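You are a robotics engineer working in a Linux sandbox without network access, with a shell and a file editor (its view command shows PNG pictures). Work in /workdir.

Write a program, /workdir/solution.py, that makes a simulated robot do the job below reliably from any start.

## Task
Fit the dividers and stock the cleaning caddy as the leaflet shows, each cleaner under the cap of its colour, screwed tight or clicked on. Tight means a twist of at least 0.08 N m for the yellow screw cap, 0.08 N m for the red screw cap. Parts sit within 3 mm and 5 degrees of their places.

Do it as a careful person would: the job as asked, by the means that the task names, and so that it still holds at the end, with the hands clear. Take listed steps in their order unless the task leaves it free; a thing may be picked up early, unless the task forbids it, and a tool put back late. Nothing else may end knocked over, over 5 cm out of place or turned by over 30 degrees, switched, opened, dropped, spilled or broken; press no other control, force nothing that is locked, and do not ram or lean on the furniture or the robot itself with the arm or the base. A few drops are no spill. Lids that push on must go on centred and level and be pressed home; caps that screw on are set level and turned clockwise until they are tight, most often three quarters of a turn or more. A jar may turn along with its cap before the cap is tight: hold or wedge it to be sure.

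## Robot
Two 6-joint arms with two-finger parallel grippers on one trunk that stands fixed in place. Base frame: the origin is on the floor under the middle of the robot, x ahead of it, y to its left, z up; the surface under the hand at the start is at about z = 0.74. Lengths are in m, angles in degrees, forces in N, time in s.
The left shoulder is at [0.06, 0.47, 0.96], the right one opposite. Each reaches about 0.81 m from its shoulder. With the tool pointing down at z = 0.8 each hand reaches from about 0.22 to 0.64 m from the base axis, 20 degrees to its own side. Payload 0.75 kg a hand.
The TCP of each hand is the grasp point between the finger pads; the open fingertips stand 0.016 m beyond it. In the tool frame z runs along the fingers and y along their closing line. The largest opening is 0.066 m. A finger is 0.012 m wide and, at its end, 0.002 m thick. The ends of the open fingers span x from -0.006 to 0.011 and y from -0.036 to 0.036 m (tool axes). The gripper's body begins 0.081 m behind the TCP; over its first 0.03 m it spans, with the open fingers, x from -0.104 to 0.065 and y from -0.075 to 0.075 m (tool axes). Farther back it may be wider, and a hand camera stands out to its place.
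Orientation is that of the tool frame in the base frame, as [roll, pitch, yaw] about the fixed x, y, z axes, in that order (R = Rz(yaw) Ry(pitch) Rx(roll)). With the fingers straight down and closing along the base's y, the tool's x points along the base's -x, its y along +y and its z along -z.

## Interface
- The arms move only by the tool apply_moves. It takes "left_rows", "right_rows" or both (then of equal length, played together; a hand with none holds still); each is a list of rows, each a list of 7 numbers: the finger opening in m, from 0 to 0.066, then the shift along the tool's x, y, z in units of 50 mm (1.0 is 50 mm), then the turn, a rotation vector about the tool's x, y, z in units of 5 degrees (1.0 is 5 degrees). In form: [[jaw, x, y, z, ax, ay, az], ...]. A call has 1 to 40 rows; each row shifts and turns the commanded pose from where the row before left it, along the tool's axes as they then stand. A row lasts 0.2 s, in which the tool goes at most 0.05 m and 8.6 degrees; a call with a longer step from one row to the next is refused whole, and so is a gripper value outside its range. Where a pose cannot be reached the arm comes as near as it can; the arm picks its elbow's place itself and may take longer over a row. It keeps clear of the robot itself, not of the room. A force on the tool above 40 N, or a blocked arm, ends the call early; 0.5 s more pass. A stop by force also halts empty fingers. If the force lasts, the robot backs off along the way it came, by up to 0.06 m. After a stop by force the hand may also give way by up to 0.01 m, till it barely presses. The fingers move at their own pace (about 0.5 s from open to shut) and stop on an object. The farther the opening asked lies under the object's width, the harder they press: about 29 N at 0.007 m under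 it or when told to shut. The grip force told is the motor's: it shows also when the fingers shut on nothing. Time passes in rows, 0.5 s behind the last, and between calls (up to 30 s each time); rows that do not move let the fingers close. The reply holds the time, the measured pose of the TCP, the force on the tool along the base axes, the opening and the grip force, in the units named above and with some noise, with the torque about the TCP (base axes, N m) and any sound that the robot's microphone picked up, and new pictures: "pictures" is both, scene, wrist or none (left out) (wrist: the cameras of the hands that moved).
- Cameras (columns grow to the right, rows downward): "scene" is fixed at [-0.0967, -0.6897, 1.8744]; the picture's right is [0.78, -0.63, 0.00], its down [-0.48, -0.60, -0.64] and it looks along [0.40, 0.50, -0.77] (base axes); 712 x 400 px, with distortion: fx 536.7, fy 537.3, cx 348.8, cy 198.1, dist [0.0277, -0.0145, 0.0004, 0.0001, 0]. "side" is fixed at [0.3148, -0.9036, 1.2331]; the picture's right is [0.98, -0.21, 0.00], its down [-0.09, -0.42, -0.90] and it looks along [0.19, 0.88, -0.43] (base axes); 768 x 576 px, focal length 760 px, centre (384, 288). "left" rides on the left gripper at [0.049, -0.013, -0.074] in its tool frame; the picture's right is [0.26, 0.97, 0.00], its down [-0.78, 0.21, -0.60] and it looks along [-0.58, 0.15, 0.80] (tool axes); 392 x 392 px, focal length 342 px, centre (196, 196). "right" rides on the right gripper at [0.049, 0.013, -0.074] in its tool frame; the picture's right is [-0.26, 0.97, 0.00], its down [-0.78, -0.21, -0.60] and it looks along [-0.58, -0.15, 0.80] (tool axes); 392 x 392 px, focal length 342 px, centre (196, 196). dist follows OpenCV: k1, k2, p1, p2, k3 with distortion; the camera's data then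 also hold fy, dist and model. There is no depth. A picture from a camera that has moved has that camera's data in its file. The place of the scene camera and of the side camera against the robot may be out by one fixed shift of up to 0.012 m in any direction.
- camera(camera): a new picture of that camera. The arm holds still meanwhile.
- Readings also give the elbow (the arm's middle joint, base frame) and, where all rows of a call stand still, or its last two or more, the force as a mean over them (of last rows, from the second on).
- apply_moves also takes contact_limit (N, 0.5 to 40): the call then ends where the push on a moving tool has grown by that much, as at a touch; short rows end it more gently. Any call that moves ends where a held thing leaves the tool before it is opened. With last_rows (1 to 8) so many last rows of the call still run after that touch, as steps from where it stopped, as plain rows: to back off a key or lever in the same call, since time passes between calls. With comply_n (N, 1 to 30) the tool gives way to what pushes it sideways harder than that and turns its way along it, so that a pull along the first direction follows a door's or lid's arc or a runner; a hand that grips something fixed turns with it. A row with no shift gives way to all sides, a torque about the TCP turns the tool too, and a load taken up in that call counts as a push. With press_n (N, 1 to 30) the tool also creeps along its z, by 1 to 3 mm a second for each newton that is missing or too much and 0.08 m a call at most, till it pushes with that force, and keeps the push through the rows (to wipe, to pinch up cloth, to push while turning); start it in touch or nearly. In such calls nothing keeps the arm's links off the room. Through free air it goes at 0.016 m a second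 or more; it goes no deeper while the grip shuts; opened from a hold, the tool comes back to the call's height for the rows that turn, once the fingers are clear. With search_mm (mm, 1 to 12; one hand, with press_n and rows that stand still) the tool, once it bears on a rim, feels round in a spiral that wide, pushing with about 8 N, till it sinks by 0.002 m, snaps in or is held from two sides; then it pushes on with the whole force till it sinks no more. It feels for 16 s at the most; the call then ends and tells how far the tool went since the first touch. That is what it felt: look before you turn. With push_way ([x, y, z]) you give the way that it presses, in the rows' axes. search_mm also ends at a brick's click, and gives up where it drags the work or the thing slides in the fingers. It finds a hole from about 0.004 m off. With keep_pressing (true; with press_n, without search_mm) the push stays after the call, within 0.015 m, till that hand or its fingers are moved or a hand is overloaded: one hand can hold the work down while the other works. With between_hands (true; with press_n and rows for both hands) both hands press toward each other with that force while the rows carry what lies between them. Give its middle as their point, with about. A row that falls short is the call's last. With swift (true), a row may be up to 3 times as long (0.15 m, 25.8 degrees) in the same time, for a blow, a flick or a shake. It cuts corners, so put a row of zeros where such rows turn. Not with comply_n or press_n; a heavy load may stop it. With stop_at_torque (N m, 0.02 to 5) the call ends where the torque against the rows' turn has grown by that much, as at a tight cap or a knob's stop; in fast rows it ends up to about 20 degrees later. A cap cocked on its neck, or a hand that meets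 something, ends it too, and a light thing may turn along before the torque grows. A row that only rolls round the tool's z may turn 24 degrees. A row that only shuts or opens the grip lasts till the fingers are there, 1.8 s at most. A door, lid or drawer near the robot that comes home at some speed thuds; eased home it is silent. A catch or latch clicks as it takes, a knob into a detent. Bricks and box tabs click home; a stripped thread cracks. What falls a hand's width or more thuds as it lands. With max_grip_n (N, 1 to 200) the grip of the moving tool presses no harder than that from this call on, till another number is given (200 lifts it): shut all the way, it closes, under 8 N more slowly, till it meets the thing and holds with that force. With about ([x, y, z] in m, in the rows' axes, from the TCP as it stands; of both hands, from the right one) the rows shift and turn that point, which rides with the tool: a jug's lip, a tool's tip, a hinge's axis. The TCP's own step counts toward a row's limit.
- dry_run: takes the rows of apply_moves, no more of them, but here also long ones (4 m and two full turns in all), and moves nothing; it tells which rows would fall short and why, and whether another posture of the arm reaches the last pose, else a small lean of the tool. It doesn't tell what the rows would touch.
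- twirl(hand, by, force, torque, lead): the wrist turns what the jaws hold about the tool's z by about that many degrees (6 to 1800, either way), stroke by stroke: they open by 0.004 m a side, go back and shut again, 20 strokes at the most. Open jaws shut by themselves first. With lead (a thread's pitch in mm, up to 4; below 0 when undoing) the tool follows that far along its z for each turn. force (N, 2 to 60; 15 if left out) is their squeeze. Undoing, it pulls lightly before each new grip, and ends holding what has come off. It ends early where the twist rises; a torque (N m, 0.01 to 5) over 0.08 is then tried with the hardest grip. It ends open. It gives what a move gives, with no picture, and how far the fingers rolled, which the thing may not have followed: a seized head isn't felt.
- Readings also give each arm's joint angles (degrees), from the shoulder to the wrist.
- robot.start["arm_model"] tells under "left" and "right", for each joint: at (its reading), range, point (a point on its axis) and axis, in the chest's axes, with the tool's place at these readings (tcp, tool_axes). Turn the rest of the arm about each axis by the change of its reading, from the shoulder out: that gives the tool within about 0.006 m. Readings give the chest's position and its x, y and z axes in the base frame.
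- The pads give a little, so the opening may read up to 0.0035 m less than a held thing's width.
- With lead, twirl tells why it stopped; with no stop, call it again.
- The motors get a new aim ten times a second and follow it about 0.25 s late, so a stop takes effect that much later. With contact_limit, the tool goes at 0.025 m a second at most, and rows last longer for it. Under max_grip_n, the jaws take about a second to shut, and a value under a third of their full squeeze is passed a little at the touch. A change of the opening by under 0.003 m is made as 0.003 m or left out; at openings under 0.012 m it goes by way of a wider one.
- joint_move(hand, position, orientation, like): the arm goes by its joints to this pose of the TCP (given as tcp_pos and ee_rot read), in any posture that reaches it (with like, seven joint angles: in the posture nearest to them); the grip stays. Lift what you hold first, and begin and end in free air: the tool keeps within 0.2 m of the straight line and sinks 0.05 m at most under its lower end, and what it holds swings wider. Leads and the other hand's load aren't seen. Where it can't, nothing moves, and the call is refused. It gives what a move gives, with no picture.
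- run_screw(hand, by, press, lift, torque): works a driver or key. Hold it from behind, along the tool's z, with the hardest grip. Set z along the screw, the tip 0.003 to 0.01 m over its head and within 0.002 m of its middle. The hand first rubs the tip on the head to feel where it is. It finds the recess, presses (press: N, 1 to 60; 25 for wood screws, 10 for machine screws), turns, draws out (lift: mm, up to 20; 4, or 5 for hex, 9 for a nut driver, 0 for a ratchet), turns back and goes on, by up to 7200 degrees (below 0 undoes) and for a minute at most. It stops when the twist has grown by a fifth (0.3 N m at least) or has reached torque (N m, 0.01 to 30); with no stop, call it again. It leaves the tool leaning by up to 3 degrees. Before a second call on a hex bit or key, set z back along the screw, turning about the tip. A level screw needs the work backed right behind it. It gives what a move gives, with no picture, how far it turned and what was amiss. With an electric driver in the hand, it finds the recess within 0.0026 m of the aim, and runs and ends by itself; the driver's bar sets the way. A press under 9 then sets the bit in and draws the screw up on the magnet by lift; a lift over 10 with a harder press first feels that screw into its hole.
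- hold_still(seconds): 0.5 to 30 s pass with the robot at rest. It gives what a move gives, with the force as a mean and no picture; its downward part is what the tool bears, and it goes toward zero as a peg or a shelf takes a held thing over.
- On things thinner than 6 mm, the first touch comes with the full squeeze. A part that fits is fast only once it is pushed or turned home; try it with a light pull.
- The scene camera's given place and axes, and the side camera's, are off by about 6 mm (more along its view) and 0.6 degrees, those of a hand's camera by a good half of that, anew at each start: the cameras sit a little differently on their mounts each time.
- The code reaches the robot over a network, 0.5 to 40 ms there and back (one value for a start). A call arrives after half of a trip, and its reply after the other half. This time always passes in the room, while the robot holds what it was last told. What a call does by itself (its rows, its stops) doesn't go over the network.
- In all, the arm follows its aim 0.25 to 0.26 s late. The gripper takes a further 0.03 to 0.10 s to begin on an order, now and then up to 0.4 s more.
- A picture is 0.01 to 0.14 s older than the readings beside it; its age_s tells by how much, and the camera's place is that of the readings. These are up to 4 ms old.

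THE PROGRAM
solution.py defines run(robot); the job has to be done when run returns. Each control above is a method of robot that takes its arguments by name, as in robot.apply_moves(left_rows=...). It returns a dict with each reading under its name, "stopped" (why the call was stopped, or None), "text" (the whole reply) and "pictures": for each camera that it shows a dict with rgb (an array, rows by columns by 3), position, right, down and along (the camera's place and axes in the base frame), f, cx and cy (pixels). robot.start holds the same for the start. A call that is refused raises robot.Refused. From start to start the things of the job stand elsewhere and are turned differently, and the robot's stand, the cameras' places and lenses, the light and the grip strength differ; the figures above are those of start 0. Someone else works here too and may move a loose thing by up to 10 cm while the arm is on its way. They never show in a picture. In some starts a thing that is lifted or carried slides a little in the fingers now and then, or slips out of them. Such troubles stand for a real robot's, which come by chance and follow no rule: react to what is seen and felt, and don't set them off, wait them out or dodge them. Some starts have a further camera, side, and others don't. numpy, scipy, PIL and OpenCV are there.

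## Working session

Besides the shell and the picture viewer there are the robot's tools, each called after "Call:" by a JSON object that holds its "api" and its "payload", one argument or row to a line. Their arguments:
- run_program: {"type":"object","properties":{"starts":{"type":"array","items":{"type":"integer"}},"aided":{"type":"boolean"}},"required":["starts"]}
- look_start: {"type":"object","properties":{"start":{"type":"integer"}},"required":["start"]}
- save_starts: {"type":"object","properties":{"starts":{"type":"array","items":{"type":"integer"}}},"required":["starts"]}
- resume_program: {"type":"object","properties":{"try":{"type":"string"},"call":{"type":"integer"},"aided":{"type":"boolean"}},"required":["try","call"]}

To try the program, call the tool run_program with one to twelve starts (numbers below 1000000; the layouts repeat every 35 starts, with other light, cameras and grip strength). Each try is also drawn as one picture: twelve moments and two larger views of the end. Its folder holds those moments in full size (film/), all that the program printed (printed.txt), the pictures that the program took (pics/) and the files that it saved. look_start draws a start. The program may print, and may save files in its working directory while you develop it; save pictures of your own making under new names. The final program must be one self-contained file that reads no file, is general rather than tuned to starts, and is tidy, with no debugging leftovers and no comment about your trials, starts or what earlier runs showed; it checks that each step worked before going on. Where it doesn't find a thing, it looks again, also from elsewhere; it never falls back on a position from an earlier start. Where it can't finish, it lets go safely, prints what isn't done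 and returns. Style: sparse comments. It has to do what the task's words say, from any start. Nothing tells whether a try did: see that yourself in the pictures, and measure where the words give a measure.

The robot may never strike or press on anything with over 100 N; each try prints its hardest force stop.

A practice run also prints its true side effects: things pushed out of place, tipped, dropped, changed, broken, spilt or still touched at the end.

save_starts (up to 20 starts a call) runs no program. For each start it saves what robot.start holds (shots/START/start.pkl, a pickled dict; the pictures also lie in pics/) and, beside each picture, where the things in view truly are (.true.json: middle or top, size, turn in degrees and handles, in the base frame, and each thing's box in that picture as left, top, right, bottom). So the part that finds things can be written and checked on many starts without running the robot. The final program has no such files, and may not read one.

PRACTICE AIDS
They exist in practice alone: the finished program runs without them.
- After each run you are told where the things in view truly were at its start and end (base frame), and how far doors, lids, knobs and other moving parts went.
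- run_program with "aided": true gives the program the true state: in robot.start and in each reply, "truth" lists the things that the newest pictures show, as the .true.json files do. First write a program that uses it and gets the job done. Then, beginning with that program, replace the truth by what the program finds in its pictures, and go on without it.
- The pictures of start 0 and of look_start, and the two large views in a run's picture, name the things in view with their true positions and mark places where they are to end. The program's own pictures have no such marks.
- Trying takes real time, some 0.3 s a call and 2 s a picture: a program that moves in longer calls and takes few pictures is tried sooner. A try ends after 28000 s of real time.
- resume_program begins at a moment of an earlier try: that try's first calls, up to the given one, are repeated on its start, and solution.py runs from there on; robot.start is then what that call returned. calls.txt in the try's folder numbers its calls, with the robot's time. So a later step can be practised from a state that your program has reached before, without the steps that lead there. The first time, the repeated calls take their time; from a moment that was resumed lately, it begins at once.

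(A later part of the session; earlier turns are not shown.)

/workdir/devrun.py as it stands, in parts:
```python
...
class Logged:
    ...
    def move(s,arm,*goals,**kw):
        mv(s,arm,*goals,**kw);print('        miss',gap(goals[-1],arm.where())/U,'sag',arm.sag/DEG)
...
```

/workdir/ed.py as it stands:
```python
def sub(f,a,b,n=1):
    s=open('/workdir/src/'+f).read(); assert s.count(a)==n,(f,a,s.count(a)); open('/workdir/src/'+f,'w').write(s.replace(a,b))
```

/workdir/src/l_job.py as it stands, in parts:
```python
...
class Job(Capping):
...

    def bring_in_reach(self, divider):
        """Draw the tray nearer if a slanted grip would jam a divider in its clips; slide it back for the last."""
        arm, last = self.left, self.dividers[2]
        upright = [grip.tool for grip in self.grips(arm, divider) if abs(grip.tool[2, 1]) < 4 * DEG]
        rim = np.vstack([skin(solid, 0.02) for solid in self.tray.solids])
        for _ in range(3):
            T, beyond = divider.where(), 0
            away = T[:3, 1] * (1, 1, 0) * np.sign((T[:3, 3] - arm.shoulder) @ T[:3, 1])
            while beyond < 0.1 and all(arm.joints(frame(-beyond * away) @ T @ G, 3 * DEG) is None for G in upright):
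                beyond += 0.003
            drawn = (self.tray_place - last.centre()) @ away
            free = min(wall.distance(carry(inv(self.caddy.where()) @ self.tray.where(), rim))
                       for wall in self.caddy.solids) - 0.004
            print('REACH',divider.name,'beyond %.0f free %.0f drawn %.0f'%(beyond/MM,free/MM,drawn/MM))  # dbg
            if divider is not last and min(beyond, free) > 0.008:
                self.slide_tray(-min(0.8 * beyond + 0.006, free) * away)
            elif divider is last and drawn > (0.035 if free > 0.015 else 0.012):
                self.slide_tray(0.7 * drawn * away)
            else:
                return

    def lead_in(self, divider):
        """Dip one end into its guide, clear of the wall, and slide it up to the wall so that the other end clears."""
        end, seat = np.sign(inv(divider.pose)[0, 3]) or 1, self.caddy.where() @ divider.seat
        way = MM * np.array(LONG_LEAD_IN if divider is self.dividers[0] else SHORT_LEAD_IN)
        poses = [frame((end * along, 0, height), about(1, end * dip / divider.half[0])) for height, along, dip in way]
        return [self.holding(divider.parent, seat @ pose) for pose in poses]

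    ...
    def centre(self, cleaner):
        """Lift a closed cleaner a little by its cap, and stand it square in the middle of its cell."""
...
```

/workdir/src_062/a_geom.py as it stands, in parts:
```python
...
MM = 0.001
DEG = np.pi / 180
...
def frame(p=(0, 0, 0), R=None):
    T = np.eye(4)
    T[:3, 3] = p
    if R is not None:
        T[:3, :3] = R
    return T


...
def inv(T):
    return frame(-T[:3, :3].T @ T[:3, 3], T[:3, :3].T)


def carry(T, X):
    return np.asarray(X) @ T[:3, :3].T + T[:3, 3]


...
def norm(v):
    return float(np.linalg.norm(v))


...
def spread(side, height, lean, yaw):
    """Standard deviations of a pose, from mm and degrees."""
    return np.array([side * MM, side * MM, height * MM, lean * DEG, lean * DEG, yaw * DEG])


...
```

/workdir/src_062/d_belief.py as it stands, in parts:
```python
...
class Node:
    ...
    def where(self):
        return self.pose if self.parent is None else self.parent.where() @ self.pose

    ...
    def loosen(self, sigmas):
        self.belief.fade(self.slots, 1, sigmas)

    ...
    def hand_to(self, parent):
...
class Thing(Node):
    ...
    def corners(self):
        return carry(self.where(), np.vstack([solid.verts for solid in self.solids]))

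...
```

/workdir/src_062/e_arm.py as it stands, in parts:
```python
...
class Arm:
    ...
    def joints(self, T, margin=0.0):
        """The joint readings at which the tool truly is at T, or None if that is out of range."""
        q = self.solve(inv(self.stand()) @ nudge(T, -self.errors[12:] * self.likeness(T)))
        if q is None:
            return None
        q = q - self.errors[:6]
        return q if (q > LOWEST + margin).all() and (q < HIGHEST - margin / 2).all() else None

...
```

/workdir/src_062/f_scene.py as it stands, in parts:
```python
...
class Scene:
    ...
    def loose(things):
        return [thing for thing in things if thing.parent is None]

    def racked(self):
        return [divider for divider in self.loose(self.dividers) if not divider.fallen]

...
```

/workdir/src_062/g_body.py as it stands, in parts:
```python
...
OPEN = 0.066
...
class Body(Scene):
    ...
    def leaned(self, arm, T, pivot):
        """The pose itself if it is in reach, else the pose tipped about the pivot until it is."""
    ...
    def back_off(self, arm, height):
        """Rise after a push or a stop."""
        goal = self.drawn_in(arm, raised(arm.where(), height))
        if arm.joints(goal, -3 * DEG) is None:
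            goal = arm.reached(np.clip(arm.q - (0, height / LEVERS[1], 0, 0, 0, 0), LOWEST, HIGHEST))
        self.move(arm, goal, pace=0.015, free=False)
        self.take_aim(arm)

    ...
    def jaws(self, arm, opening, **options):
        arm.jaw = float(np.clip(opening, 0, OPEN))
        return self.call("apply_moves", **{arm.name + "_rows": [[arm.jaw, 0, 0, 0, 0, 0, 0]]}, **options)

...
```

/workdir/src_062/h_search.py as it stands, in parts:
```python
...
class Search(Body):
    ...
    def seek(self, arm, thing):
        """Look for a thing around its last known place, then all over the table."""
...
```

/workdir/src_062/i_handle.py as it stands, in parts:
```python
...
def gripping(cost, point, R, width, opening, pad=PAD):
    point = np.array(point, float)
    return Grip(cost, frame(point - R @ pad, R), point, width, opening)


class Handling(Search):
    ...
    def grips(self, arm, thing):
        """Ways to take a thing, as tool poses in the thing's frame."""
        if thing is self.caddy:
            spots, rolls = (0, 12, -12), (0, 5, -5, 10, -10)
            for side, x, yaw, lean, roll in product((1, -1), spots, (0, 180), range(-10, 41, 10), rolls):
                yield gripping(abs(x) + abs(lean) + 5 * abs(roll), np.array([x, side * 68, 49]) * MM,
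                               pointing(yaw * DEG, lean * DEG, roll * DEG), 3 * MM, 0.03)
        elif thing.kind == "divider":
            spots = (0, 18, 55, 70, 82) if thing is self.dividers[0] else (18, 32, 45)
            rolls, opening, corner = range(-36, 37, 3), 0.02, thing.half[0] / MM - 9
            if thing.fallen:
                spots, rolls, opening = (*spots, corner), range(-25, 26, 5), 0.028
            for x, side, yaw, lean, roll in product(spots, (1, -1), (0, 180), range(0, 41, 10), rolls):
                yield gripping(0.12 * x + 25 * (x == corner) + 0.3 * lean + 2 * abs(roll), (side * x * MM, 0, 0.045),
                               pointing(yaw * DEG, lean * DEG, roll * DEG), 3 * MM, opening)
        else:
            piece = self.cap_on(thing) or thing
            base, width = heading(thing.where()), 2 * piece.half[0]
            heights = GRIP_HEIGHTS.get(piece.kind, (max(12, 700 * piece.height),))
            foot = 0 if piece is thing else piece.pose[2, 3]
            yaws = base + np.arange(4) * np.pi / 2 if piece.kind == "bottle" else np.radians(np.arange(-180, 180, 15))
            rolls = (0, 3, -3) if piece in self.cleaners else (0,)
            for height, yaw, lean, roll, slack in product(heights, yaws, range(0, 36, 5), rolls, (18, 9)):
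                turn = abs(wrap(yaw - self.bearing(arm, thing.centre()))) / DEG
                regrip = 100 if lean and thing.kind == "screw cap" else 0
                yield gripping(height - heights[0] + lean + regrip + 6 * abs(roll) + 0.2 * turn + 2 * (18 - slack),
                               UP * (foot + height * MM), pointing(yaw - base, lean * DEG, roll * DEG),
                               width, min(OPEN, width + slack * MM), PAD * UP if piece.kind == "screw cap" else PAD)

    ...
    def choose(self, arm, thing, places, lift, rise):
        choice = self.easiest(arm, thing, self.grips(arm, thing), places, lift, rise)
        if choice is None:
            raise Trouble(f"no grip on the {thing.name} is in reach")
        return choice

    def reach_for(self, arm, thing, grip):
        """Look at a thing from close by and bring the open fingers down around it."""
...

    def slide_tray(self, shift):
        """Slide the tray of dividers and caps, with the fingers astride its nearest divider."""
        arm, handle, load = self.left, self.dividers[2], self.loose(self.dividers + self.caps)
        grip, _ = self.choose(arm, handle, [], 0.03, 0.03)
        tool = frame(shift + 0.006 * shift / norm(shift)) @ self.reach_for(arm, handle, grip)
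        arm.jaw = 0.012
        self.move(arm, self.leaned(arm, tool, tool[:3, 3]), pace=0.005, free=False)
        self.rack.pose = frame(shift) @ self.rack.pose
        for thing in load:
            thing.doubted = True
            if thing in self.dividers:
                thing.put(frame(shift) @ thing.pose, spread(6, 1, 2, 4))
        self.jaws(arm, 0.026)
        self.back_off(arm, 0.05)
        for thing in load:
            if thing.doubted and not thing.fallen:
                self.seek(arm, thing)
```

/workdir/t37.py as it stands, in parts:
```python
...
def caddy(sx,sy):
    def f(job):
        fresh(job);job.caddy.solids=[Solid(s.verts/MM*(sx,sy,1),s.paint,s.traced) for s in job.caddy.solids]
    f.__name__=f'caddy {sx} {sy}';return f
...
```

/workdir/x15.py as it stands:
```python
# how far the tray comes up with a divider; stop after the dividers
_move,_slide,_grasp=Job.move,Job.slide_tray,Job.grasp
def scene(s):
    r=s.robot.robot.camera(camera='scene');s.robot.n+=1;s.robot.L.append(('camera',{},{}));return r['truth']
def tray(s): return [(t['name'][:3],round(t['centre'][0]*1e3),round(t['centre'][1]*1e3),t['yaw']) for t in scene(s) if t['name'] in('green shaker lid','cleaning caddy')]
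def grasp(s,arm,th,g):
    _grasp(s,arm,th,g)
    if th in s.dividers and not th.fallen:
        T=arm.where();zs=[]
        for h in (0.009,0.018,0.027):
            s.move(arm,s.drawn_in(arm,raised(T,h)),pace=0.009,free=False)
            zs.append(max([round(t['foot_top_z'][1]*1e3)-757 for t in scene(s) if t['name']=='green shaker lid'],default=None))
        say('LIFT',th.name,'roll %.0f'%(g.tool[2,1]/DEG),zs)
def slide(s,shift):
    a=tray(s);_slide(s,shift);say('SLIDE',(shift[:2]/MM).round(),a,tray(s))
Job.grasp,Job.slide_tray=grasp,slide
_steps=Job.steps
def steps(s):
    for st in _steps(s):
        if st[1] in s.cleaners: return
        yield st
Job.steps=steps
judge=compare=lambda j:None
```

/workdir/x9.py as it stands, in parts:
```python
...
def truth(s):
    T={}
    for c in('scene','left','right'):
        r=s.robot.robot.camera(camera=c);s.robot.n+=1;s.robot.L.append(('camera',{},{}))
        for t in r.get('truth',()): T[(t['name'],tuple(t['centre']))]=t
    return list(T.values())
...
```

```bash
cd /workdir && sed -n 1,113p src/d_belief.py; grep -n "rack\b\|\.tray" src/*.py | grep -v "^src/f_scene\|^src/h_search"
```

```text
SLIP = np.array([4 * MM, 0.7 * MM, 6 * MM, 1.5 * DEG, 6 * DEG, 1.5 * DEG])


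def lever(R, p):
    """Maps a shift, and a turn about p, both in the axes R, to a twist about the base origin."""
    return np.block([[R, skew(p) @ R], [np.zeros((3, 3)), R]])


class Belief:
    """A Kalman filter over the errors of both arms, of their cameras and of every thing's pose."""

    def __init__(self):
        self.P, self.members = np.zeros((0, 0)), []

    def enrol(self, member, sigmas):
        first = len(self.P)
        self.P = block_diag(self.P, np.diag(sigmas ** 2))
        self.members.append(member)
        return np.arange(first, len(self.P))

    def fade(self, slots, keep, sigmas):
        self.P[slots] *= keep
        self.P[:, slots] *= keep
        self.P[slots, slots] += sigmas ** 2

    def between(self, camera, node):
        """The node's pose in the camera, how the errors bear on it, and its covariance."""
        C, T = camera.where(), node.where()
        G = np.linalg.solve(lever(C[:3, :3], T[:3, 3]), node.jacobian() - camera.jacobian())
        return inv(C) @ T, G, G @ self.P @ G.T + np.diag(spread(0.1, 0.1, 0.05, 0.05) ** 2)

    def fuse(self, G, S, fit):
        PG, H = self.P @ G.T, fit.information
        change = PG @ np.linalg.solve(S, fit.step)
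        self.P -= PG @ np.linalg.solve(np.eye(6) + H @ S, H) @ PG.T
        self.P = (self.P + self.P.T) / 2
        for member in self.members:
            member.correct(change[member.slots])


class Node:
    """An estimated pose, held in the frame of the hand or thing that carries it."""

    label = (0, 0)

    def __init__(self, belief, name, solids=(), pose=None, parent=None, sigmas=np.zeros(6)):
        self.belief, self.name, self.solids, self.pose, self.parent = belief, name, solids, pose, parent
        self.slots = belief.enrol(self, sigmas)

    def where(self):
        return self.pose if self.parent is None else self.parent.where() @ self.pose

    def jacobian(self):
        J = np.zeros((6, len(self.belief.P))) if self.parent is None else self.parent.jacobian()
        axes = np.eye(3) if self.parent is None else self.parent.where()[:3, :3]
        J[:, self.slots] += lever(axes, self.where()[:3, 3])
        return J

    def correct(self, change):
        if self.pose is not None:
            self.pose = nudge(self.pose, change)

    def loosen(self, sigmas):
        self.belief.fade(self.slots, 1, sigmas)

    def slide(self, share, sigmas=SLIP):
        """Allow for a held thing's slip: it shifts between the pads and swings about the line through them."""
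        B = np.linalg.inv(lever(np.eye(3), self.pose[:3, 3])) * sigmas * share
        self.belief.P[np.ix_(self.slots, self.slots)] += B @ B.T

    def put(self, pose, sigmas, parent=None):
        self.pose, self.parent = pose, parent
        self.belief.fade(self.slots, 0, sigmas)

    def hand_to(self, parent):
        T, J, P = self.where(), self.jacobian(), self.belief.P
        if parent is None:
            M = np.linalg.solve(lever(np.eye(3), T[:3, 3]), J)
        else:
            M = np.linalg.solve(lever(parent.where()[:3, :3], T[:3, 3]), J - parent.jacobian())
            T = inv(parent.where()) @ T
        P[self.slots] = M @ P
        P[:, self.slots] = P @ M.T
        self.pose, self.parent = T, parent


class Thing(Node):
    def __init__(self, belief, name, kind, paint, solids):
        super().__init__(belief, name, solids)
        self.kind, self.paint, self.seat, self.origin = kind, paint, None, None
        self.fast = self.doubted = self.fallen = False
        corners = np.vstack([solid.verts for solid in solids])
        self.half, self.height = corners.max(0)[:2], corners[:, 2].max()
        self.painted = max(solid.verts[:, 2].max() for solid in solids if solid.paint == paint)
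        if kind in ("can", "shaker"):
            self.label = 0.4 * self.height, 0.27 * self.height
        self.middle = UP * self.height / 2
        self.radius = np.linalg.norm(corners - self.middle, axis=1).max()

    def rides_on(self, carrier):
        return self.parent is carrier or isinstance(self.parent, Thing) and self.parent.rides_on(carrier)

    def lies(self):
        return self.parent is None and tilt(self.pose) > 60 * DEG

    def corners(self):
        return carry(self.where(), np.vstack([solid.verts for solid in self.solids]))

    def centre(self):
        return carry(self.where(), self.middle)

    def top(self):
        return carry(self.where(), UP * self.height)
src/g_body.py:79:        for thing in self.known() + ([] if self.rack.pose is None else [self.tray]):
src/i_handle.py:77:        points = carry(inv(self.rack.pose) @ tool, np.vstack([solid.verts for solid in GRIPPER]))
src/i_handle.py:238:        self.rack.pose = frame(shift) @ self.rack.pose
src/jj_retrieve.py:112:                self.rack.pose = pose @ inv(each.pose) @ self.rack.pose
src/jj_retrieve.py:222:            spare = self.tray.corners()[:, 0].min() - self.caddy.corners()[:, 0].max()
src/l_job.py:60:        rim = np.vstack([skin(solid, 0.02) for solid in self.tray.solids])
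src/l_job.py:66:            drawn = (self.tray_place - last.centre()) @ away
src/l_job.py:67:            free = min(wall.distance(carry(inv(self.caddy.where()) @ self.tray.where(), rim))
src/l_job.py:261:        self.tray_place = self.dividers[2].centre()
```

```bash
cd /workdir && sed -n 85,243p src/jj_retrieve.py
```

```text
    def slot_mark(self, views, divider, pose):
        """How much a divider's slots stand out from its face, if it has this pose."""
        slots, heights = ((-34.5, 34.5), (34, 39, 44, 49)) if divider is self.dividers[0] else ((0,), (7, 12, 17, 22))
        marks = [0.1]
        for view, x, z in product(views, slots, heights):
            Q = carry(inv(view.camera) @ pose, MM * np.array(block(x + np.arange(-10, 11), (0,), (z,))))
            uv, distance = view.pic.project(Q), np.linalg.norm(Q, axis=1)
            facing = abs(pose[:3, 1] @ view.camera[:3, :3] @ Q[10]) / distance[10]
            depths = cast(self.pieces(view.camera, divider), Q / distance[:, None])[1]
            if facing > 0.3 and (view.pic.inside(uv) & (depths > distance)).all():
                colour = sample(view.pic.colour, uv[None])[0]
                face = np.median(colour, 0)
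                marks.append(np.linalg.norm(colour[5:-5] - face, axis=1).max() / (norm(face) + 10))
        print('   slot marks',np.array(marks))  # dbg
        return np.median(marks)

    def locate(self, arm, divider):
        """Work out from several sides how a divider lies or is held; its borders are lost among the other teal."""
        racked, views = [] if divider.parent else self.racked(), []
        for turn in (40, 0, -35, -70):
            target, arm.jaw = divider.centre(), OPEN
            places = self.vantages(arm, target, self.bearing(arm, target) + turn * DEG, 0, 0.29, 60)
            self.travel(arm, self.first_clear(arm, places, [self.other(arm).where()]))
            views.append(self.view(arm, [divider, *racked]))
        for each, pose in self.best_carving(views, divider, racked).items():
            if each in racked[:1]:
                self.rack.pose = pose @ inv(each.pose) @ self.rack.pose
            holder = each.parent
            each.put(inv(arm.where()) @ pose, spread(2, 2, 1.5, 1.5), arm)
            each.hand_to(holder)
        T, middle = divider.where(), divider.centre()
        votes = np.concatenate([view.votes[covered(view, divider, middle[None], T[None, :3, :3])[0]] for view in views])
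        print('   located',divider.centre()/MM,'up',T[:3,2],'along',T[:3,0],len(votes),votes.sum(),np.abs(votes).sum()); tr(self,'divider')  # dbg
        if votes.sum() < max(100, 0.6 * np.abs(votes).sum()):
            raise Trouble(f"the {divider.name} cannot be made out")
        standing_up = divider.parent is None and abs(T[2, 2]) > 0.5
        if T[2, 2] < 0 if standing_up else (self.slot_mark(views, divider, tipped(divider, T, np.pi))
                                            > self.slot_mark(views, divider, T)):
            divider.pose = tipped(divider, divider.pose, np.pi)
            print('   flipped')  # dbg

    @staticmethod
    def edge_grips(divider):
        """Ways to pinch a lying divider from edge to edge, with the fingertips just level with it."""
        T = divider.where()
        floor = min(TABLE + TRAY, lowest(divider, divider.centre(), T[:3, :3]) - 1.5 * MM)
        spots = [end * x for end in (1, -1) for x in np.arange(divider.half[0] - 0.012, 0.04, -0.009)]
        for x, yaw, lean, roll in product(spots, (0, np.pi), range(0, 31, 6), range(-44, 45, 4)):
            edges = carry(T, [(x, 0, 0), (x, 0, divider.height)])
            R = pointing(np.arctan2(T[1, 0], T[0, 0]) + yaw, lean * DEG, roll * DEG)
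            skewed, width, depth = np.abs((edges[1] - edges[0]) @ R)
            tool = frame(edges.mean(0) - R @ (TIP - UP * depth / 2), R)
            bite = min(6 * MM, carry(tool, TIP)[2] - OPEN / 2 * abs(R[2, 1]) - floor)
            if bite > 0 and depth < 0.6 * width:
                cost = 0.3 * lean + (0.3 * abs(x) + depth + 3 * skewed - 5 * bite) / MM + 30
                yield Grip(cost, inv(T) @ tool, divider.middle + (x, 0, 0), width, OPEN)

    def pick_up(self, arm, divider, grip):
        """Lift a divider by a grip that will not do for fitting it."""
        tool = self.reach_for(arm, divider, grip)
        self.move(arm, self.leaned(arm, tool @ frame(9 * MM * UP), tool[:3, 3]), pace=0.003, free=False)
        self.jaws(arm, 0, max_grip_n=200)
        if not (arm.width > grip.width - 0.012 or MM < arm.width < 3 * MM):  # it may have flipped onto its faces
            self.failed.append(grip.tool)
            raise Trouble(f"the fingers missed the {divider.name}")
        divider.origin = divider.where()
        divider.hand_to(arm)
        arm.held, arm.gripped, divider.seat = divider, 0, None  # it may swing round and still be held
        self.move(arm, self.drawn_in(arm, raised(arm.where(), 0.06)), pace=SLOW)

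    @staticmethod
    def offers(giver):
        """Poses in free air at which a hand can hold its load out to the other."""
        for x, yaw, lean, roll in product((0, -0.06), range(-180, 180, 20), (0, 20, 40, -20), range(-60, 61, 15)):
            R = pointing(yaw * DEG, lean * DEG, roll * DEG)
            T = frame(MEETING + (x, 0, -x) - R @ carry(giver.held.pose, giver.held.middle), R)
            if giver.joints(T, 8 * DEG) is not None:
                yield T

    def meeting(self, giver):
        """The giver's pose, and the taker's grip and place, for which the two hands slant the least."""
        divider, taker, grips = giver.held, self.other(giver), []
        for grip in self.grips(taker, divider):
            points = carry(divider.pose @ grip.tool, hand_skin(grip.opening)) if abs(grip.tool[2, 1]) < DEG else ()
            if len(points) and min(solid.distance(points) for solid in finger_shapes(OPEN, False) + GRIPPER) > 0.02:
                grips += self.placings(taker, divider, grip, self.places(divider), DIVIDER_RISE, 0.01)[:1]
        options = [(grip.cost + max(tilt(T), tilt(T @ divider.pose @ grip.tool)) / DEG, T, grip, place)
                   for T in self.offers(giver) for _, grip, place in grips]
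        for _, T, grip, place in sorted(options, key=lambda option: option[0]):
            tool = T @ divider.pose @ grip.tool
            hover = self.backed(divider, tool, STAND_OFF)
            if (all(taker.joints(P, 8 * DEG) is not None for P in (tool, hover))
                    and min(self.clearance(giver, T), self.clearance(taker, tool)) > 0.03
                    and self.apart(taker, hover, self.bones(giver, T)) > 0.035):
                print('   meeting',tilt(T)/DEG,tilt(tool)/DEG,grip.point/MM,giver.joints(T)/DEG,taker.joints(tool)/DEG)  # dbg
                return T, grip, place
        raise Trouble(f"the hands cannot pass the {divider.name}")

    def hand_over(self, giver):
        """Pass a divider to the other hand, which takes it by its top."""
        divider, taker = giver.held, self.other(giver)
        self.travel(giver, min(self.offers(giver), key=lambda T: 4 * tilt(T) + norm(giver.joints(T) - giver.q)))
        self.locate(taker, divider)
        offer, grip, place = self.meeting(giver)
        self.travel(giver, offer)
        divider.loosen(spread(4, 4, 1, 1))
        self.look(taker, [divider])
        try:
            self.grasp(taker, divider, grip)
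            giver.held, divider.seat = None, inv(self.caddy.where()) @ place
        finally:
            free = taker if giver.held else giver
            self.jaws(free, free.width + 0.02)
            self.move(free, self.drawn_in(free, self.backed(divider, free.where(), STAND_OFF)), pace=SLOW)
            self.jaws(free, OPEN)

    def comb(self, arm, divider):
        """Run the fingers along a standing divider, to push aside one that leans on it."""
        T = divider.where()
        end = np.sign((arm.shoulder - T[:3, 3]) @ T[:3, 0])
        R, arm.jaw = pointing(np.pi * (end > 0), 20 * DEG), 0.014
        start, stop = (T @ gripping(0, MM * np.array([end * x, 0, 31]), R, 0, 0).tool for x in (98, 28))
        start, stop = (self.leaned(arm, tool, tool[:3, 3]) for tool in (start, stop))
        self.travel(arm, self.drawn_in(arm, raised(start, 0.06)))
        self.look(arm, [divider])
        self.move(arm, start, stop, pace=SLOW, free=False)
        self.back_off(arm, 0.06)

    def retrieve(self, divider):
        """Get a hand on a fallen divider; if its twin is easier to take, the two change roles."""
        twins = [divider] if divider is self.dividers[0] else self.loose(self.dividers[1:])
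        for _ in range(4):
            self.locate(self.left, divider)
            if self.seated(divider):
                return
            flat, far = divider.lies(), norm((divider.centre() - self.left.shoulder)[:2]) > 0.61
            spare = self.tray.corners()[:, 0].min() - self.caddy.corners()[:, 0].max()
            if flat and far and spare > 0.016 and self.dividers[2] in self.racked():  # for a more upright pinch
                print('   slide',spare)  # dbg
                self.slide_tray(np.array([0.004 - min(spare, 0.035), 0, 0]))
                continue
            for twin, arm in product(twins, self.arms):
                choice = self.easiest(arm, twin, self.grips(arm, twin), self.places(divider), 0.04, DIVIDER_RISE)
                if choice:
                    print('   direct',twin.name,arm.name,choice[0].cost,choice[0].point/MM)  # dbg
                    divider.pose, twin.pose, twin.fallen = twin.pose, divider.pose, True
                    divider.seat = inv(self.caddy.where()) @ choice[1]
                    return self.pick(arm, divider, choice[0], 0.04)
            for arm in self.arms:
                choice = self.easiest(arm, divider, self.edge_grips(divider), [], 0.02, 0)
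                if choice:
                    print('   pinch',arm.name,choice[0].cost,choice[0].point/MM,choice[0].width)  # dbg
                    return self.pick_up(arm, divider, choice[0])
            if flat or not self.racked():
                break
            print('   comb')  # dbg
            self.comb(self.left, self.racked()[0])
        raise Trouble(f"no grip on the {divider.name} is in reach")
```

```bash
cd /workdir && python3 - <<'E'
from ed import sub
s=open('src/i_handle.py').read()
a=s.index('    def slide_tray')
s=s[:a]+'''    def tray_gap(self):
        return self.tray.corners()[:, 0].min() - self.caddy.corners()[:, 0].max()

    def on_tray(self, thing):
        x, y, _ = carry(inv(self.tray.where()), thing.centre())
        return abs(x) < 0.125 and -0.068 < y < 0.23

    def slide_tray(self, shift):
        """Slide the tray of dividers and caps, with the fingers astride its nearest divider."""
        arm, handle, way = self.left, self.dividers[2], norm(shift)
        grip, _ = self.choose(arm, handle, [], 0.03, 0.03)
        tool = frame(shift * (1 + 0.008 / way)) @ self.reach_for(arm, handle, grip)
        arm.jaw = 0.012
        self.move(arm, self.leaned(arm, tool, tool[:3, 3]), pace=0.005, free=False)
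        load = list(filter(self.on_tray, self.loose(self.dividers + self.caps)))
        for thing in load:
            thing.hand_to(self.rack)
        self.rack.pose = frame(shift) @ self.rack.pose
        self.rack.loosen(spread(4 + 80 * way, 0, 0, 1.5 + 60 * way))
        for thing in load:
            thing.hand_to(None)
            thing.loosen(spread(1.5, 0.2, 2 * (thing in self.dividers), 0.5))
            thing.doubted = True
        self.jaws(arm, 0.026)
        self.back_off(arm, 0.05)
        arm.jaw = OPEN
        for thing in load:
            if thing.doubted and not thing.fallen:
                self.seek(arm, thing)
'''
open('src/i_handle.py','w').write(s)
sub('i_handle.py','''                yield gripping(0.12 * x + 25 * (x == corner) + 0.3 * lean + 2 * abs(roll), (side * x * MM, 0, 0.045),
''','''                slant = 2 * abs(roll) + (0 if thing.fallen else 3 * max(0, abs(roll) - 3))
                yield gripping(0.12 * x + 25 * (x == corner) + 0.3 * lean + slant, (side * x * MM, 0, 0.045),
''')
sub('jj_retrieve.py','''            spare = self.tray.corners()[:, 0].min() - self.caddy.corners()[:, 0].max()
            if flat and far and spare > 0.016 and self.dividers[2] in self.racked():  # for a more upright pinch
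                print('   slide',spare)  # dbg
                self.slide_tray(np.array([0.004 - min(spare, 0.035), 0, 0]))
''','''            spare = self.tray_gap()
            if flat and far and spare > 0.016 and self.dividers[2] in self.racked():  # for a more upright pinch
                print('   slide',spare)  # dbg
                self.slide_tray(np.array([0.004 - min(spare, 0.035), 0, 0]))
''')
s=open('src/l_job.py').read()
a=s.index('    def bring_in_reach');b=s.index('    def lead_in')
s=s[:a]+'''    def bring_in_reach(self, divider):
        """Draw the tray nearer, or a slanted grip would lift it by the clips; slide it back for the last divider."""
        arm, last = self.left, self.dividers[2]
        upright = [grip.tool for grip in self.grips(arm, divider) if abs(grip.tool[2, 1]) < 4 * DEG]
        for k in range(3):
            T, beyond, spare = divider.where(), 0, self.tray_gap() - 0.003
            away = T[:3, 1] * (1, 1, 0) * np.sign((T[:3, 3] - arm.shoulder) @ T[:3, 1])
            while beyond < 0.1 and all(arm.joints(frame(-beyond * away) @ T @ G, 3 * DEG) is None for G in upright):
                beyond += 0.003
            drawn = (self.tray_place - last.centre()) @ away
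            print('REACH',divider.name,'beyond %.0f free %.0f drawn %.0f'%(beyond/MM,spare/MM,drawn/MM))  # dbg
            if divider is not last and min(beyond, spare) > 0.01:
                self.slide_tray(-min(0.8 * beyond + 0.005, spare) * away)
            elif divider is last and drawn > (0.035 if k else 0.014):
                self.slide_tray(0.7 * drawn * away)
            else:
                return

'''+s[b:]
open('src/l_job.py','w').write(s)
E
python3 build.py devrun.py x15.py x9.py; python3 - <<'E'
import glob,pickle,json
# layouts where the cap tray or its things are off the usual places
import truth as TR
for s in range(35):
    T={t['name']:t for t in TR.truth(s)} if isinstance(TR.truth(s),list) else TR.truth(s)
    t=T['long divider']
    if abs(t['yaw']+90)>0.5 or (round(t['centre'][0],3),round(t['centre'][1],3))!=(0.668,0.17): print(s,t['centre'],t['yaw'])
E
```

```text
2773 lines
6 [0.668, 0.12, 0.772] -90.0
11 [0.718, 0.17, 0.772] -90.0
15 [0.668, 0.12, 0.772] -90.0
20 [0.668, 0.12, 0.772] -90.0
25 [0.718, 0.17, 0.772] -90.0
27 [0.718, 0.17, 0.772] -90.0
```

Call:
{"api": "run_program", "payload": {
  "starts": [4111,4112,4113,4114,4115,4120],
  "aided": true
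}}

```text
start 4111: the program ran to its end; ended at 234 s after 192 calls; force stops 0; side effects: none; picture: runs/067_start4111/film.png
truly, at the start (base frame, m): cleaning caddy middle [0.52, -0.143, 0.771], turned -175.0 degrees; long divider middle [0.668, 0.17, 0.772], turned -90.0 degrees; short divider middle [0.628, 0.17, 0.772], turned -90.0 degrees; short divider middle [0.588, 0.17, 0.772], turned -90.0 degrees; yellow bottle middle [0.492, -0.455, 0.8], turned -90.0 degrees; blue can middle [0.492, -0.295, 0.807], turned -90.0 degrees; orange can middle [0.588, -0.375, 0.807], turned -90.0 degrees; green shaker middle [0.588, -0.455, 0.792], turned -90.0 degrees; purple shaker middle [0.588, -0.295, 0.792], turned -90.0 degrees; red bottle middle [0.492, -0.375, 0.8], turned -90.0 degrees; yellow screw cap middle [0.439, 0.185, 0.753], turned -148.0 degrees; blue spray cap middle [0.526, 0.092, 0.76], turned -90.0 degrees; orange spray cap middle [0.448, 0.248, 0.76], turned -90.0 degrees; green shaker lid middle [0.526, 0.17, 0.751], turned -90.0 degrees; purple shaker lid middle [0.448, 0.092, 0.751], turned -90.0 degrees; red screw cap middle [0.526, 0.248, 0.753], turned -90.0 degrees
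truly, at the end (base frame, m): cleaning caddy middle [0.307, 0.032, 0.771], turned -90.0 degrees; long divider middle [0.308, 0.032, 0.772], turned -90.0 degrees; short divider middle [0.308, -0.002, 0.772], turned 180.0 degrees; short divider middle [0.308, 0.067, 0.772], turned 180.0 degrees; yellow bottle middle [0.492, -0.455, 0.8], turned -90.0 degrees; blue can middle [0.492, -0.295, 0.807], turned -90.0 degrees; orange can middle [0.588, -0.375, 0.807], turned -90.0 degrees; green shaker middle [0.588, -0.455, 0.792], turned -90.0 degrees; purple shaker middle [0.588, -0.295, 0.792], turned -90.0 degrees; red bottle middle [0.492, -0.375, 0.8], turned -90.0 degrees; yellow screw cap middle [0.432, 0.181, 0.753], turned -147.0 degrees; blue spray cap middle [0.52, 0.09, 0.76], turned -89.0 degrees; orange spray cap middle [0.44, 0.244, 0.76], turned -89.0 degrees; green shaker lid middle [0.519, 0.167, 0.751], turned -89.0 degrees; purple shaker lid middle [0.442, 0.089, 0.751], turned -89.0 degrees; red screw cap middle [0.518, 0.245, 0.753], turned -89.0 degrees
SLIDE [-23.00   0.00] [('cle', 303, 31, -90.0), ('gre', 526, 170, -90.0)] [('cle', 303, 31, -90.0), ('gre', 504, 170, -88.0)]
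LIFT long divider roll 3 [2, 2, 2]
LIFT short divider 1 roll 0 [2, 2, 2]
SLIDE [ 16.00   0.00] [('cle', 307, 32, -90.0), ('gre', 504, 170, -88.0)] [('cle', 307, 32, -90.0), ('gre', 519, 167, -89.0)]
LIFT short divider 2 roll 0 [2, 2, 2]
{'the short divider 1 is not down in its place': 1}

start 4112: the program ran to its end; ended at 230 s after 188 calls; force stops 0; side effects: none; picture: runs/067_start4112/film.png
truly, at the start (base frame, m): cleaning caddy middle [0.467, -0.075, 0.771], turned -172.0 degrees; long divider middle [0.668, 0.17, 0.772], turned -90.0 degrees; short divider middle [0.628, 0.17, 0.772], turned -90.0 degrees; short divider middle [0.588, 0.17, 0.772], turned -90.0 degrees; yellow bottle middle [0.492, -0.455, 0.8], turned -90.0 degrees; blue can middle [0.492, -0.295, 0.807], turned -90.0 degrees; orange can middle [0.588, -0.375, 0.807], turned -90.0 degrees; green shaker middle [0.588, -0.455, 0.792], turned -90.0 degrees; purple shaker middle [0.588, -0.295, 0.792], turned -90.0 degrees; red bottle middle [0.492, -0.375, 0.8], turned -90.0 degrees; yellow screw cap middle [0.448, 0.17, 0.753], turned -90.0 degrees; blue spray cap middle [0.526, 0.092, 0.76], turned -90.0 degrees; orange spray cap middle [0.464, 0.324, 0.756], turned -11.0 degrees; green shaker lid middle [0.526, 0.17, 0.751], turned -90.0 degrees; purple shaker lid middle [0.448, 0.092, 0.751], turned -90.0 degrees; red screw cap middle [0.526, 0.248, 0.753], turned -90.0 degrees
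truly, at the end (base frame, m): cleaning caddy middle [0.297, 0.032, 0.771], turned -89.0 degrees; long divider middle [0.297, 0.032, 0.772], turned -89.0 degrees; short divider middle [0.297, -0.003, 0.772], turned -179.0 degrees; short divider middle [0.296, 0.066, 0.772], turned -179.0 degrees; yellow bottle middle [0.492, -0.455, 0.8], turned -90.0 degrees; blue can middle [0.492, -0.295, 0.807], turned -90.0 degrees; orange can middle [0.588, -0.375, 0.807], turned -90.0 degrees; green shaker middle [0.588, -0.455, 0.792], turned -90.0 degrees; purple shaker middle [0.588, -0.295, 0.792], turned -90.0 degrees; red bottle middle [0.492, -0.375, 0.8], turned -90.0 degrees; yellow screw cap middle [0.437, 0.161, 0.753], turned -87.0 degrees; blue spray cap middle [0.519, 0.087, 0.76], turned -87.0 degrees; orange spray cap middle [0.464, 0.324, 0.756], turned -11.0 degrees; green shaker lid middle [0.516, 0.165, 0.751], turned -87.0 degrees; purple shaker lid middle [0.442, 0.083, 0.751], turned -87.0 degrees; red screw cap middle [0.511, 0.243, 0.753], turned -87.0 degrees
SLIDE [-34.00   1.00] [('cle', 292, 32, -89.0), ('gre', 526, 170, -90.0)] [('cle', 292, 32, -89.0), ('gre', 498, 167, -86.0)]
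LIFT long divider roll 3 [2, 2, 2]
LIFT short divider 1 roll 0 [2, 2, 2]
SLIDE [ 21.00   2.00] [('cle', 293, 36, -89.0), ('gre', 497, 166, -85.0)] [('cle', 293, 36, -89.0), ('gre', 519, 165, -87.0)]
LIFT short divider 2 roll 0 [2, 2, 2]
{'the short divider 2 is not down in its place': 1}

start 4113: the program ran to its end; ended at 243 s after 203 calls; force stops 0; side effects: none; picture: runs/067_start4113/film.png
truly, at the start (base frame, m): cleaning caddy middle [0.446, -0.108, 0.771], turned 85.0 degrees; long divider middle [0.668, 0.17, 0.772], turned -90.0 degrees; short divider middle [0.628, 0.17, 0.772], turned -90.0 degrees; short divider middle [0.588, 0.17, 0.772], turned -90.0 degrees; yellow bottle middle [0.492, -0.455, 0.8], turned -90.0 degrees; blue can middle [0.492, -0.295, 0.807], turned -90.0 degrees; orange can middle [0.588, -0.375, 0.807], turned -90.0 degrees; green shaker middle [0.588, -0.455, 0.792], turned -90.0 degrees; purple shaker middle [0.588, -0.295, 0.792], turned -90.0 degrees; red bottle middle [0.492, -0.375, 0.8], turned -90.0 degrees; yellow screw cap middle [0.462, 0.159, 0.753], turned -101.0 degrees; blue spray cap middle [0.526, 0.092, 0.76], turned -90.0 degrees; orange spray cap middle [0.397, 0.338, 0.756], turned -41.0 degrees; green shaker lid middle [0.526, 0.17, 0.751], turned -90.0 degrees; purple shaker lid middle [0.448, 0.092, 0.751], turned -90.0 degrees; red screw cap middle [0.526, 0.248, 0.753], turned -90.0 degrees
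truly, at the end (base frame, m): cleaning caddy middle [0.298, 0.046, 0.771], turned -89.0 degrees; long divider middle [0.299, 0.046, 0.772], turned -90.0 degrees; short divider middle [0.299, 0.012, 0.772], turned -180.0 degrees; short divider middle [0.298, 0.081, 0.772], turned -179.0 degrees; yellow bottle middle [0.492, -0.455, 0.8], turned -90.0 degrees; blue can middle [0.492, -0.295, 0.807], turned -90.0 degrees; orange can middle [0.588, -0.375, 0.807], turned -90.0 degrees; green shaker middle [0.588, -0.455, 0.792], turned -90.0 degrees; purple shaker middle [0.588, -0.295, 0.792], turned -90.0 degrees; red bottle middle [0.492, -0.375, 0.8], turned -90.0 degrees; yellow screw cap middle [0.452, 0.157, 0.753], turned -100.0 degrees; blue spray cap middle [0.516, 0.091, 0.76], turned -89.0 degrees; orange spray cap middle [0.397, 0.338, 0.756], turned -41.0 degrees; green shaker lid middle [0.516, 0.169, 0.751], turned -89.0 degrees; purple shaker lid middle [0.439, 0.09, 0.751], turned -89.0 degrees; red screw cap middle [0.515, 0.247, 0.753], turned -89.0 degrees
SLIDE [-24.00  -0.00] [('cle', 298, 29, -90.0), ('gre', 526, 170, -90.0)] [('cle', 298, 29, -90.0), ('gre', 504, 170, -88.0)]
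LIFT long divider roll 3 [2, 2, 2]
LIFT short divider 1 roll 0 [2, 2, 2]
SLIDE [ 15.00   1.00] [('cle', 297, 45, -89.0), ('gre', 501, 170, -88.0)] [('cle', 297, 45, -89.0), ('gre', 516, 169, -89.0)]
LIFT short divider 2 roll 0 [2, 2, 2]
{'the short divider 1 does not go down': 1}

start 4114: the program ran to its end; ended at 216 s after 180 calls; force stops 0; side effects: none; picture: runs/067_start4114/film.png
truly, at the start (base frame, m): cleaning caddy middle [0.442, -0.112, 0.771], turned 17.0 degrees; long divider middle [0.668, 0.17, 0.772], turned -90.0 degrees; short divider middle [0.628, 0.17, 0.772], turned -90.0 degrees; short divider middle [0.588, 0.17, 0.772], turned -90.0 degrees; yellow bottle middle [0.492, -0.455, 0.8], turned -90.0 degrees; blue can middle [0.492, -0.295, 0.807], turned -90.0 degrees; orange can middle [0.588, -0.375, 0.807], turned -90.0 degrees; green shaker middle [0.588, -0.455, 0.792], turned -90.0 degrees; purple shaker middle [0.588, -0.295, 0.792], turned -90.0 degrees; red bottle middle [0.492, -0.375, 0.8], turned -90.0 degrees; yellow screw cap middle [0.465, 0.327, 0.749], turned 145.0 degrees; blue spray cap middle [0.526, 0.092, 0.76], turned -90.0 degrees; orange spray cap middle [0.445, 0.176, 0.76], turned -159.0 degrees; green shaker lid middle [0.526, 0.17, 0.751], turned -90.0 degrees; purple shaker lid middle [0.448, 0.092, 0.751], turned -90.0 degrees; red screw cap middle [0.526, 0.248, 0.753], turned -90.0 degrees
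truly, at the end (base frame, m): cleaning caddy middle [0.304, 0.038, 0.771], turned -90.0 degrees; long divider middle [0.303, 0.038, 0.772], turned -90.0 degrees; short divider middle [0.303, 0.004, 0.772], turned 180.0 degrees; short divider middle [0.304, 0.072, 0.772], turned -180.0 degrees; yellow bottle middle [0.492, -0.455, 0.8], turned -90.0 degrees; blue can middle [0.492, -0.295, 0.807], turned -90.0 degrees; orange can middle [0.588, -0.375, 0.807], turned -90.0 degrees; green shaker middle [0.588, -0.455, 0.792], turned -90.0 degrees; purple shaker middle [0.588, -0.295, 0.792], turned -90.0 degrees; red bottle middle [0.492, -0.375, 0.8], turned -90.0 degrees; yellow screw cap middle [0.465, 0.327, 0.749], turned 145.0 degrees; blue spray cap middle [0.518, 0.09, 0.76], turned -89.0 degrees; orange spray cap middle [0.435, 0.171, 0.76], turned -157.0 degrees; green shaker lid middle [0.516, 0.167, 0.751], turned -89.0 degrees; purple shaker lid middle [0.44, 0.088, 0.751], turned -89.0 degrees; red screw cap middle [0.514, 0.245, 0.753], turned -89.0 degrees
SLIDE [-22.00  -0.00] [('cle', 302, 31, -91.0), ('gre', 526, 170, -90.0)] [('cle', 302, 31, -91.0), ('gre', 507, 168, -88.0)]
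LIFT long divider roll 0 [2, 2, 2]
LIFT short divider 1 roll 0 [2, 2, 2]
SLIDE [ 14.00   1.00] [('cle', 302, 35, -90.0), ('gre', 505, 168, -88.0)] [('cle', 302, 35, -90.0), ('gre', 518, 167, -89.0)]
LIFT short divider 2 roll 0 [2, 2, 2]
{}

start 4115: the program ran to its end; ended at 228 s after 194 calls; force stops 0; side effects: none; picture: runs/067_start4115/film.png
truly, at the start (base frame, m): cleaning caddy middle [0.548, -0.123, 0.771], turned -16.0 degrees; long divider middle [0.668, 0.12, 0.772], turned -90.0 degrees; short divider middle [0.628, 0.12, 0.772], turned -90.0 degrees; short divider middle [0.588, 0.12, 0.772], turned -90.0 degrees; yellow bottle middle [0.477, -0.502, 0.8], turned -91.0 degrees; blue can middle [0.479, -0.342, 0.807], turned -91.0 degrees; orange can middle [0.574, -0.423, 0.807], turned -91.0 degrees; green shaker middle [0.572, -0.503, 0.792], turned -91.0 degrees; purple shaker middle [0.575, -0.343, 0.792], turned -91.0 degrees; red bottle middle [0.478, -0.422, 0.8], turned -91.0 degrees; yellow screw cap middle [0.456, 0.111, 0.753], turned 73.0 degrees; blue spray cap middle [0.526, 0.042, 0.76], turned -90.0 degrees; orange spray cap middle [0.448, 0.198, 0.76], turned -90.0 degrees; green shaker lid middle [0.526, 0.12, 0.751], turned -90.0 degrees; purple shaker lid middle [0.448, 0.042, 0.751], turned -90.0 degrees; red screw cap middle [0.526, 0.198, 0.753], turned -90.0 degrees
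truly, at the end (base frame, m): cleaning caddy middle [0.308, 0.039, 0.771], turned -90.0 degrees; long divider middle [0.307, 0.039, 0.772], turned -90.0 degrees; short divider middle [0.308, 0.004, 0.772], turned -180.0 degrees; short divider middle [0.307, 0.073, 0.772], turned -180.0 degrees; yellow bottle middle [0.477, -0.502, 0.8], turned -91.0 degrees; blue can middle [0.479, -0.342, 0.807], turned -91.0 degrees; orange can middle [0.574, -0.423, 0.807], turned -91.0 degrees; green shaker middle [0.572, -0.503, 0.792], turned -91.0 degrees; purple shaker middle [0.575, -0.343, 0.792], turned -91.0 degrees; red bottle middle [0.478, -0.422, 0.8], turned -91.0 degrees; yellow screw cap middle [0.449, 0.11, 0.753], turned 74.0 degrees; blue spray cap middle [0.52, 0.042, 0.76], turned -89.0 degrees; orange spray cap middle [0.44, 0.196, 0.76], turned -89.0 degrees; green shaker lid middle [0.519, 0.12, 0.751], turned -89.0 degrees; purple shaker lid middle [0.442, 0.04, 0.751], turned -89.0 degrees; red screw cap middle [0.518, 0.198, 0.753], turned -89.0 degrees
SLIDE [-16.00   0.00] [('cle', 309, 30, -90.0), ('gre', 526, 120, -90.0)] [('cle', 309, 30, -90.0), ('gre', 511, 121, -88.0)]
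LIFT long divider roll 9 [2, 2, 2]
LIFT short divider 1 roll 3 [2, 2, 2]
SLIDE [ 15.00   1.00] [('cle', 310, 33, -90.0), ('gre', 508, 122, -88.0)] [('cle', 310, 33, -90.0), ('gre', 519, 120, -89.0)]
LIFT short divider 2 roll 0 [2, 2, 2]
{}

start 4120: the program ran to its end; ended at 215 s after 172 calls; force stops 0; side effects: none; picture: runs/067_start4120/film.png
truly, at the start (base frame, m): cleaning caddy middle [0.515, -0.082, 0.771], turned -162.0 degrees; long divider middle [0.718, 0.17, 0.772], turned -90.0 degrees; short divider middle [0.678, 0.17, 0.772], turned -90.0 degrees; short divider middle [0.638, 0.17, 0.772], turned -90.0 degrees; yellow bottle middle [0.542, -0.455, 0.8], turned -90.0 degrees; blue can middle [0.542, -0.295, 0.807], turned -90.0 degrees; orange can middle [0.638, -0.375, 0.807], turned -90.0 degrees; green shaker middle [0.638, -0.455, 0.792], turned -90.0 degrees; purple shaker middle [0.638, -0.295, 0.792], turned -90.0 degrees; red bottle middle [0.542, -0.375, 0.8], turned -90.0 degrees; yellow screw cap middle [0.498, 0.17, 0.753], turned -90.0 degrees; blue spray cap middle [0.576, 0.092, 0.76], turned -90.0 degrees; orange spray cap middle [0.498, 0.248, 0.76], turned -90.0 degrees; green shaker lid middle [0.576, 0.17, 0.751], turned -90.0 degrees; purple shaker lid middle [0.498, 0.092, 0.751], turned -90.0 degrees; red screw cap middle [0.576, 0.248, 0.753], turned -90.0 degrees
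truly, at the end (base frame, m): cleaning caddy middle [0.301, 0.024, 0.771], turned -91.0 degrees; long divider middle [0.301, 0.024, 0.772], turned -91.0 degrees; short divider middle [0.3, -0.01, 0.772], turned 179.0 degrees; short divider middle [0.302, 0.058, 0.772], turned 179.0 degrees; yellow bottle middle [0.542, -0.455, 0.8], turned -90.0 degrees; blue can middle [0.542, -0.295, 0.807], turned -90.0 degrees; orange can middle [0.638, -0.375, 0.807], turned -90.0 degrees; green shaker middle [0.638, -0.455, 0.792], turned -90.0 degrees; purple shaker middle [0.638, -0.295, 0.792], turned -90.0 degrees; red bottle middle [0.542, -0.375, 0.8], turned -90.0 degrees; yellow screw cap middle [0.482, 0.165, 0.753], turned -87.0 degrees; blue spray cap middle [0.564, 0.091, 0.76], turned -87.0 degrees; orange spray cap middle [0.478, 0.243, 0.76], turned -87.0 degrees; green shaker lid middle [0.56, 0.169, 0.751], turned -87.0 degrees; purple shaker lid middle [0.486, 0.087, 0.751], turned -87.0 degrees; red screw cap middle [0.556, 0.247, 0.753], turned -87.0 degrees
SLIDE [-63.00  -0.00] [('cle', 297, 22, -91.0), ('gre', 576, 170, -90.0)] [('cle', 297, 22, -91.0), ('gre', 517, 168, -85.0)]
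LIFT long divider roll 3 [2, 2, 2]
LIFT short divider 1 roll 0 [2, 2, 2]
SLIDE [ 41.00   5.00] [('cle', 301, 22, -91.0), ('gre', 518, 168, -85.0)] [('cle', 301, 22, -91.0), ('gre', 562, 169, -87.0)]
LIFT short divider 2 roll 0 [2, 2, 2]
{}
```

```bash
cd /workdir && grep -h "^REACH\|^grip long" runs/067*/full.txt | sed 's/  */ /g'; grep -c refit runs/067*/full.txt
```

```text
REACH long divider beyond 24 free 23 drawn -0
REACH long divider beyond 0 free -2 drawn 23
grip long divider [ 70.00 0.00 45.00] cost 23 [176.18 30.15 89.45]
REACH short divider 1 beyond 0 free -6 drawn 22
REACH short divider 2 beyond 0 free -7 drawn 23
REACH short divider 2 beyond 0 free 10 drawn 6
REACH long divider beyond 42 free 34 drawn -1
REACH long divider beyond 0 free -1 drawn 32
grip long divider [ 55.00 0.00 45.00] cost 22 [176.16 30.05 91.41]
REACH short divider 1 beyond 0 free -3 drawn 32
REACH short divider 2 beyond 0 free -3 drawn 31
REACH short divider 2 beyond 0 free 22 drawn 7
REACH long divider beyond 24 free 27 drawn -2
REACH long divider beyond 0 free 0 drawn 21
grip long divider [ 55.00 0.00 45.00] cost 22 [176.67 29.99 90.12]
REACH short divider 1 beyond 0 free 1 drawn 22
REACH short divider 2 beyond 0 free -0 drawn 22
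REACH short divider 2 beyond 0 free 16 drawn 7
REACH long divider beyond 21 free 22 drawn 0
REACH long divider beyond 0 free -3 drawn 20
grip long divider [ 70.00 0.00 45.00] cost 17 [178.95 29.90 92.82]
REACH short divider 1 beyond 0 free -3 drawn 19
REACH short divider 2 beyond 0 free -2 drawn 20
REACH short divider 2 beyond 0 free 14 drawn 7
REACH long divider beyond 33 free 16 drawn 4
REACH long divider beyond 9 free -2 drawn 18
grip long divider [ 70.00 0.00 45.00] cost 53 [169.26 29.66 86.41]
REACH short divider 1 beyond 0 free -3 drawn 22
REACH short divider 2 beyond 0 free -3 drawn 21
REACH short divider 2 beyond 0 free 10 drawn 10
REACH long divider beyond 72 free 76 drawn -1
REACH long divider beyond 0 free 6 drawn 60
grip long divider [ 70.00 0.00 45.00] cost 23 [176.34 29.68 94.02]
REACH short divider 1 beyond 0 free 1 drawn 58
REACH short divider 2 beyond 0 free 1 drawn 58
REACH short divider 2 beyond 0 free 49 drawn 12
runs/067_start4111/full.txt:2
runs/067_start4112/full.txt:6
runs/067_start4113/full.txt:2
runs/067_start4114/full.txt:5
runs/067_start4115/full.txt:2
runs/067_start4120/full.txt:0
```

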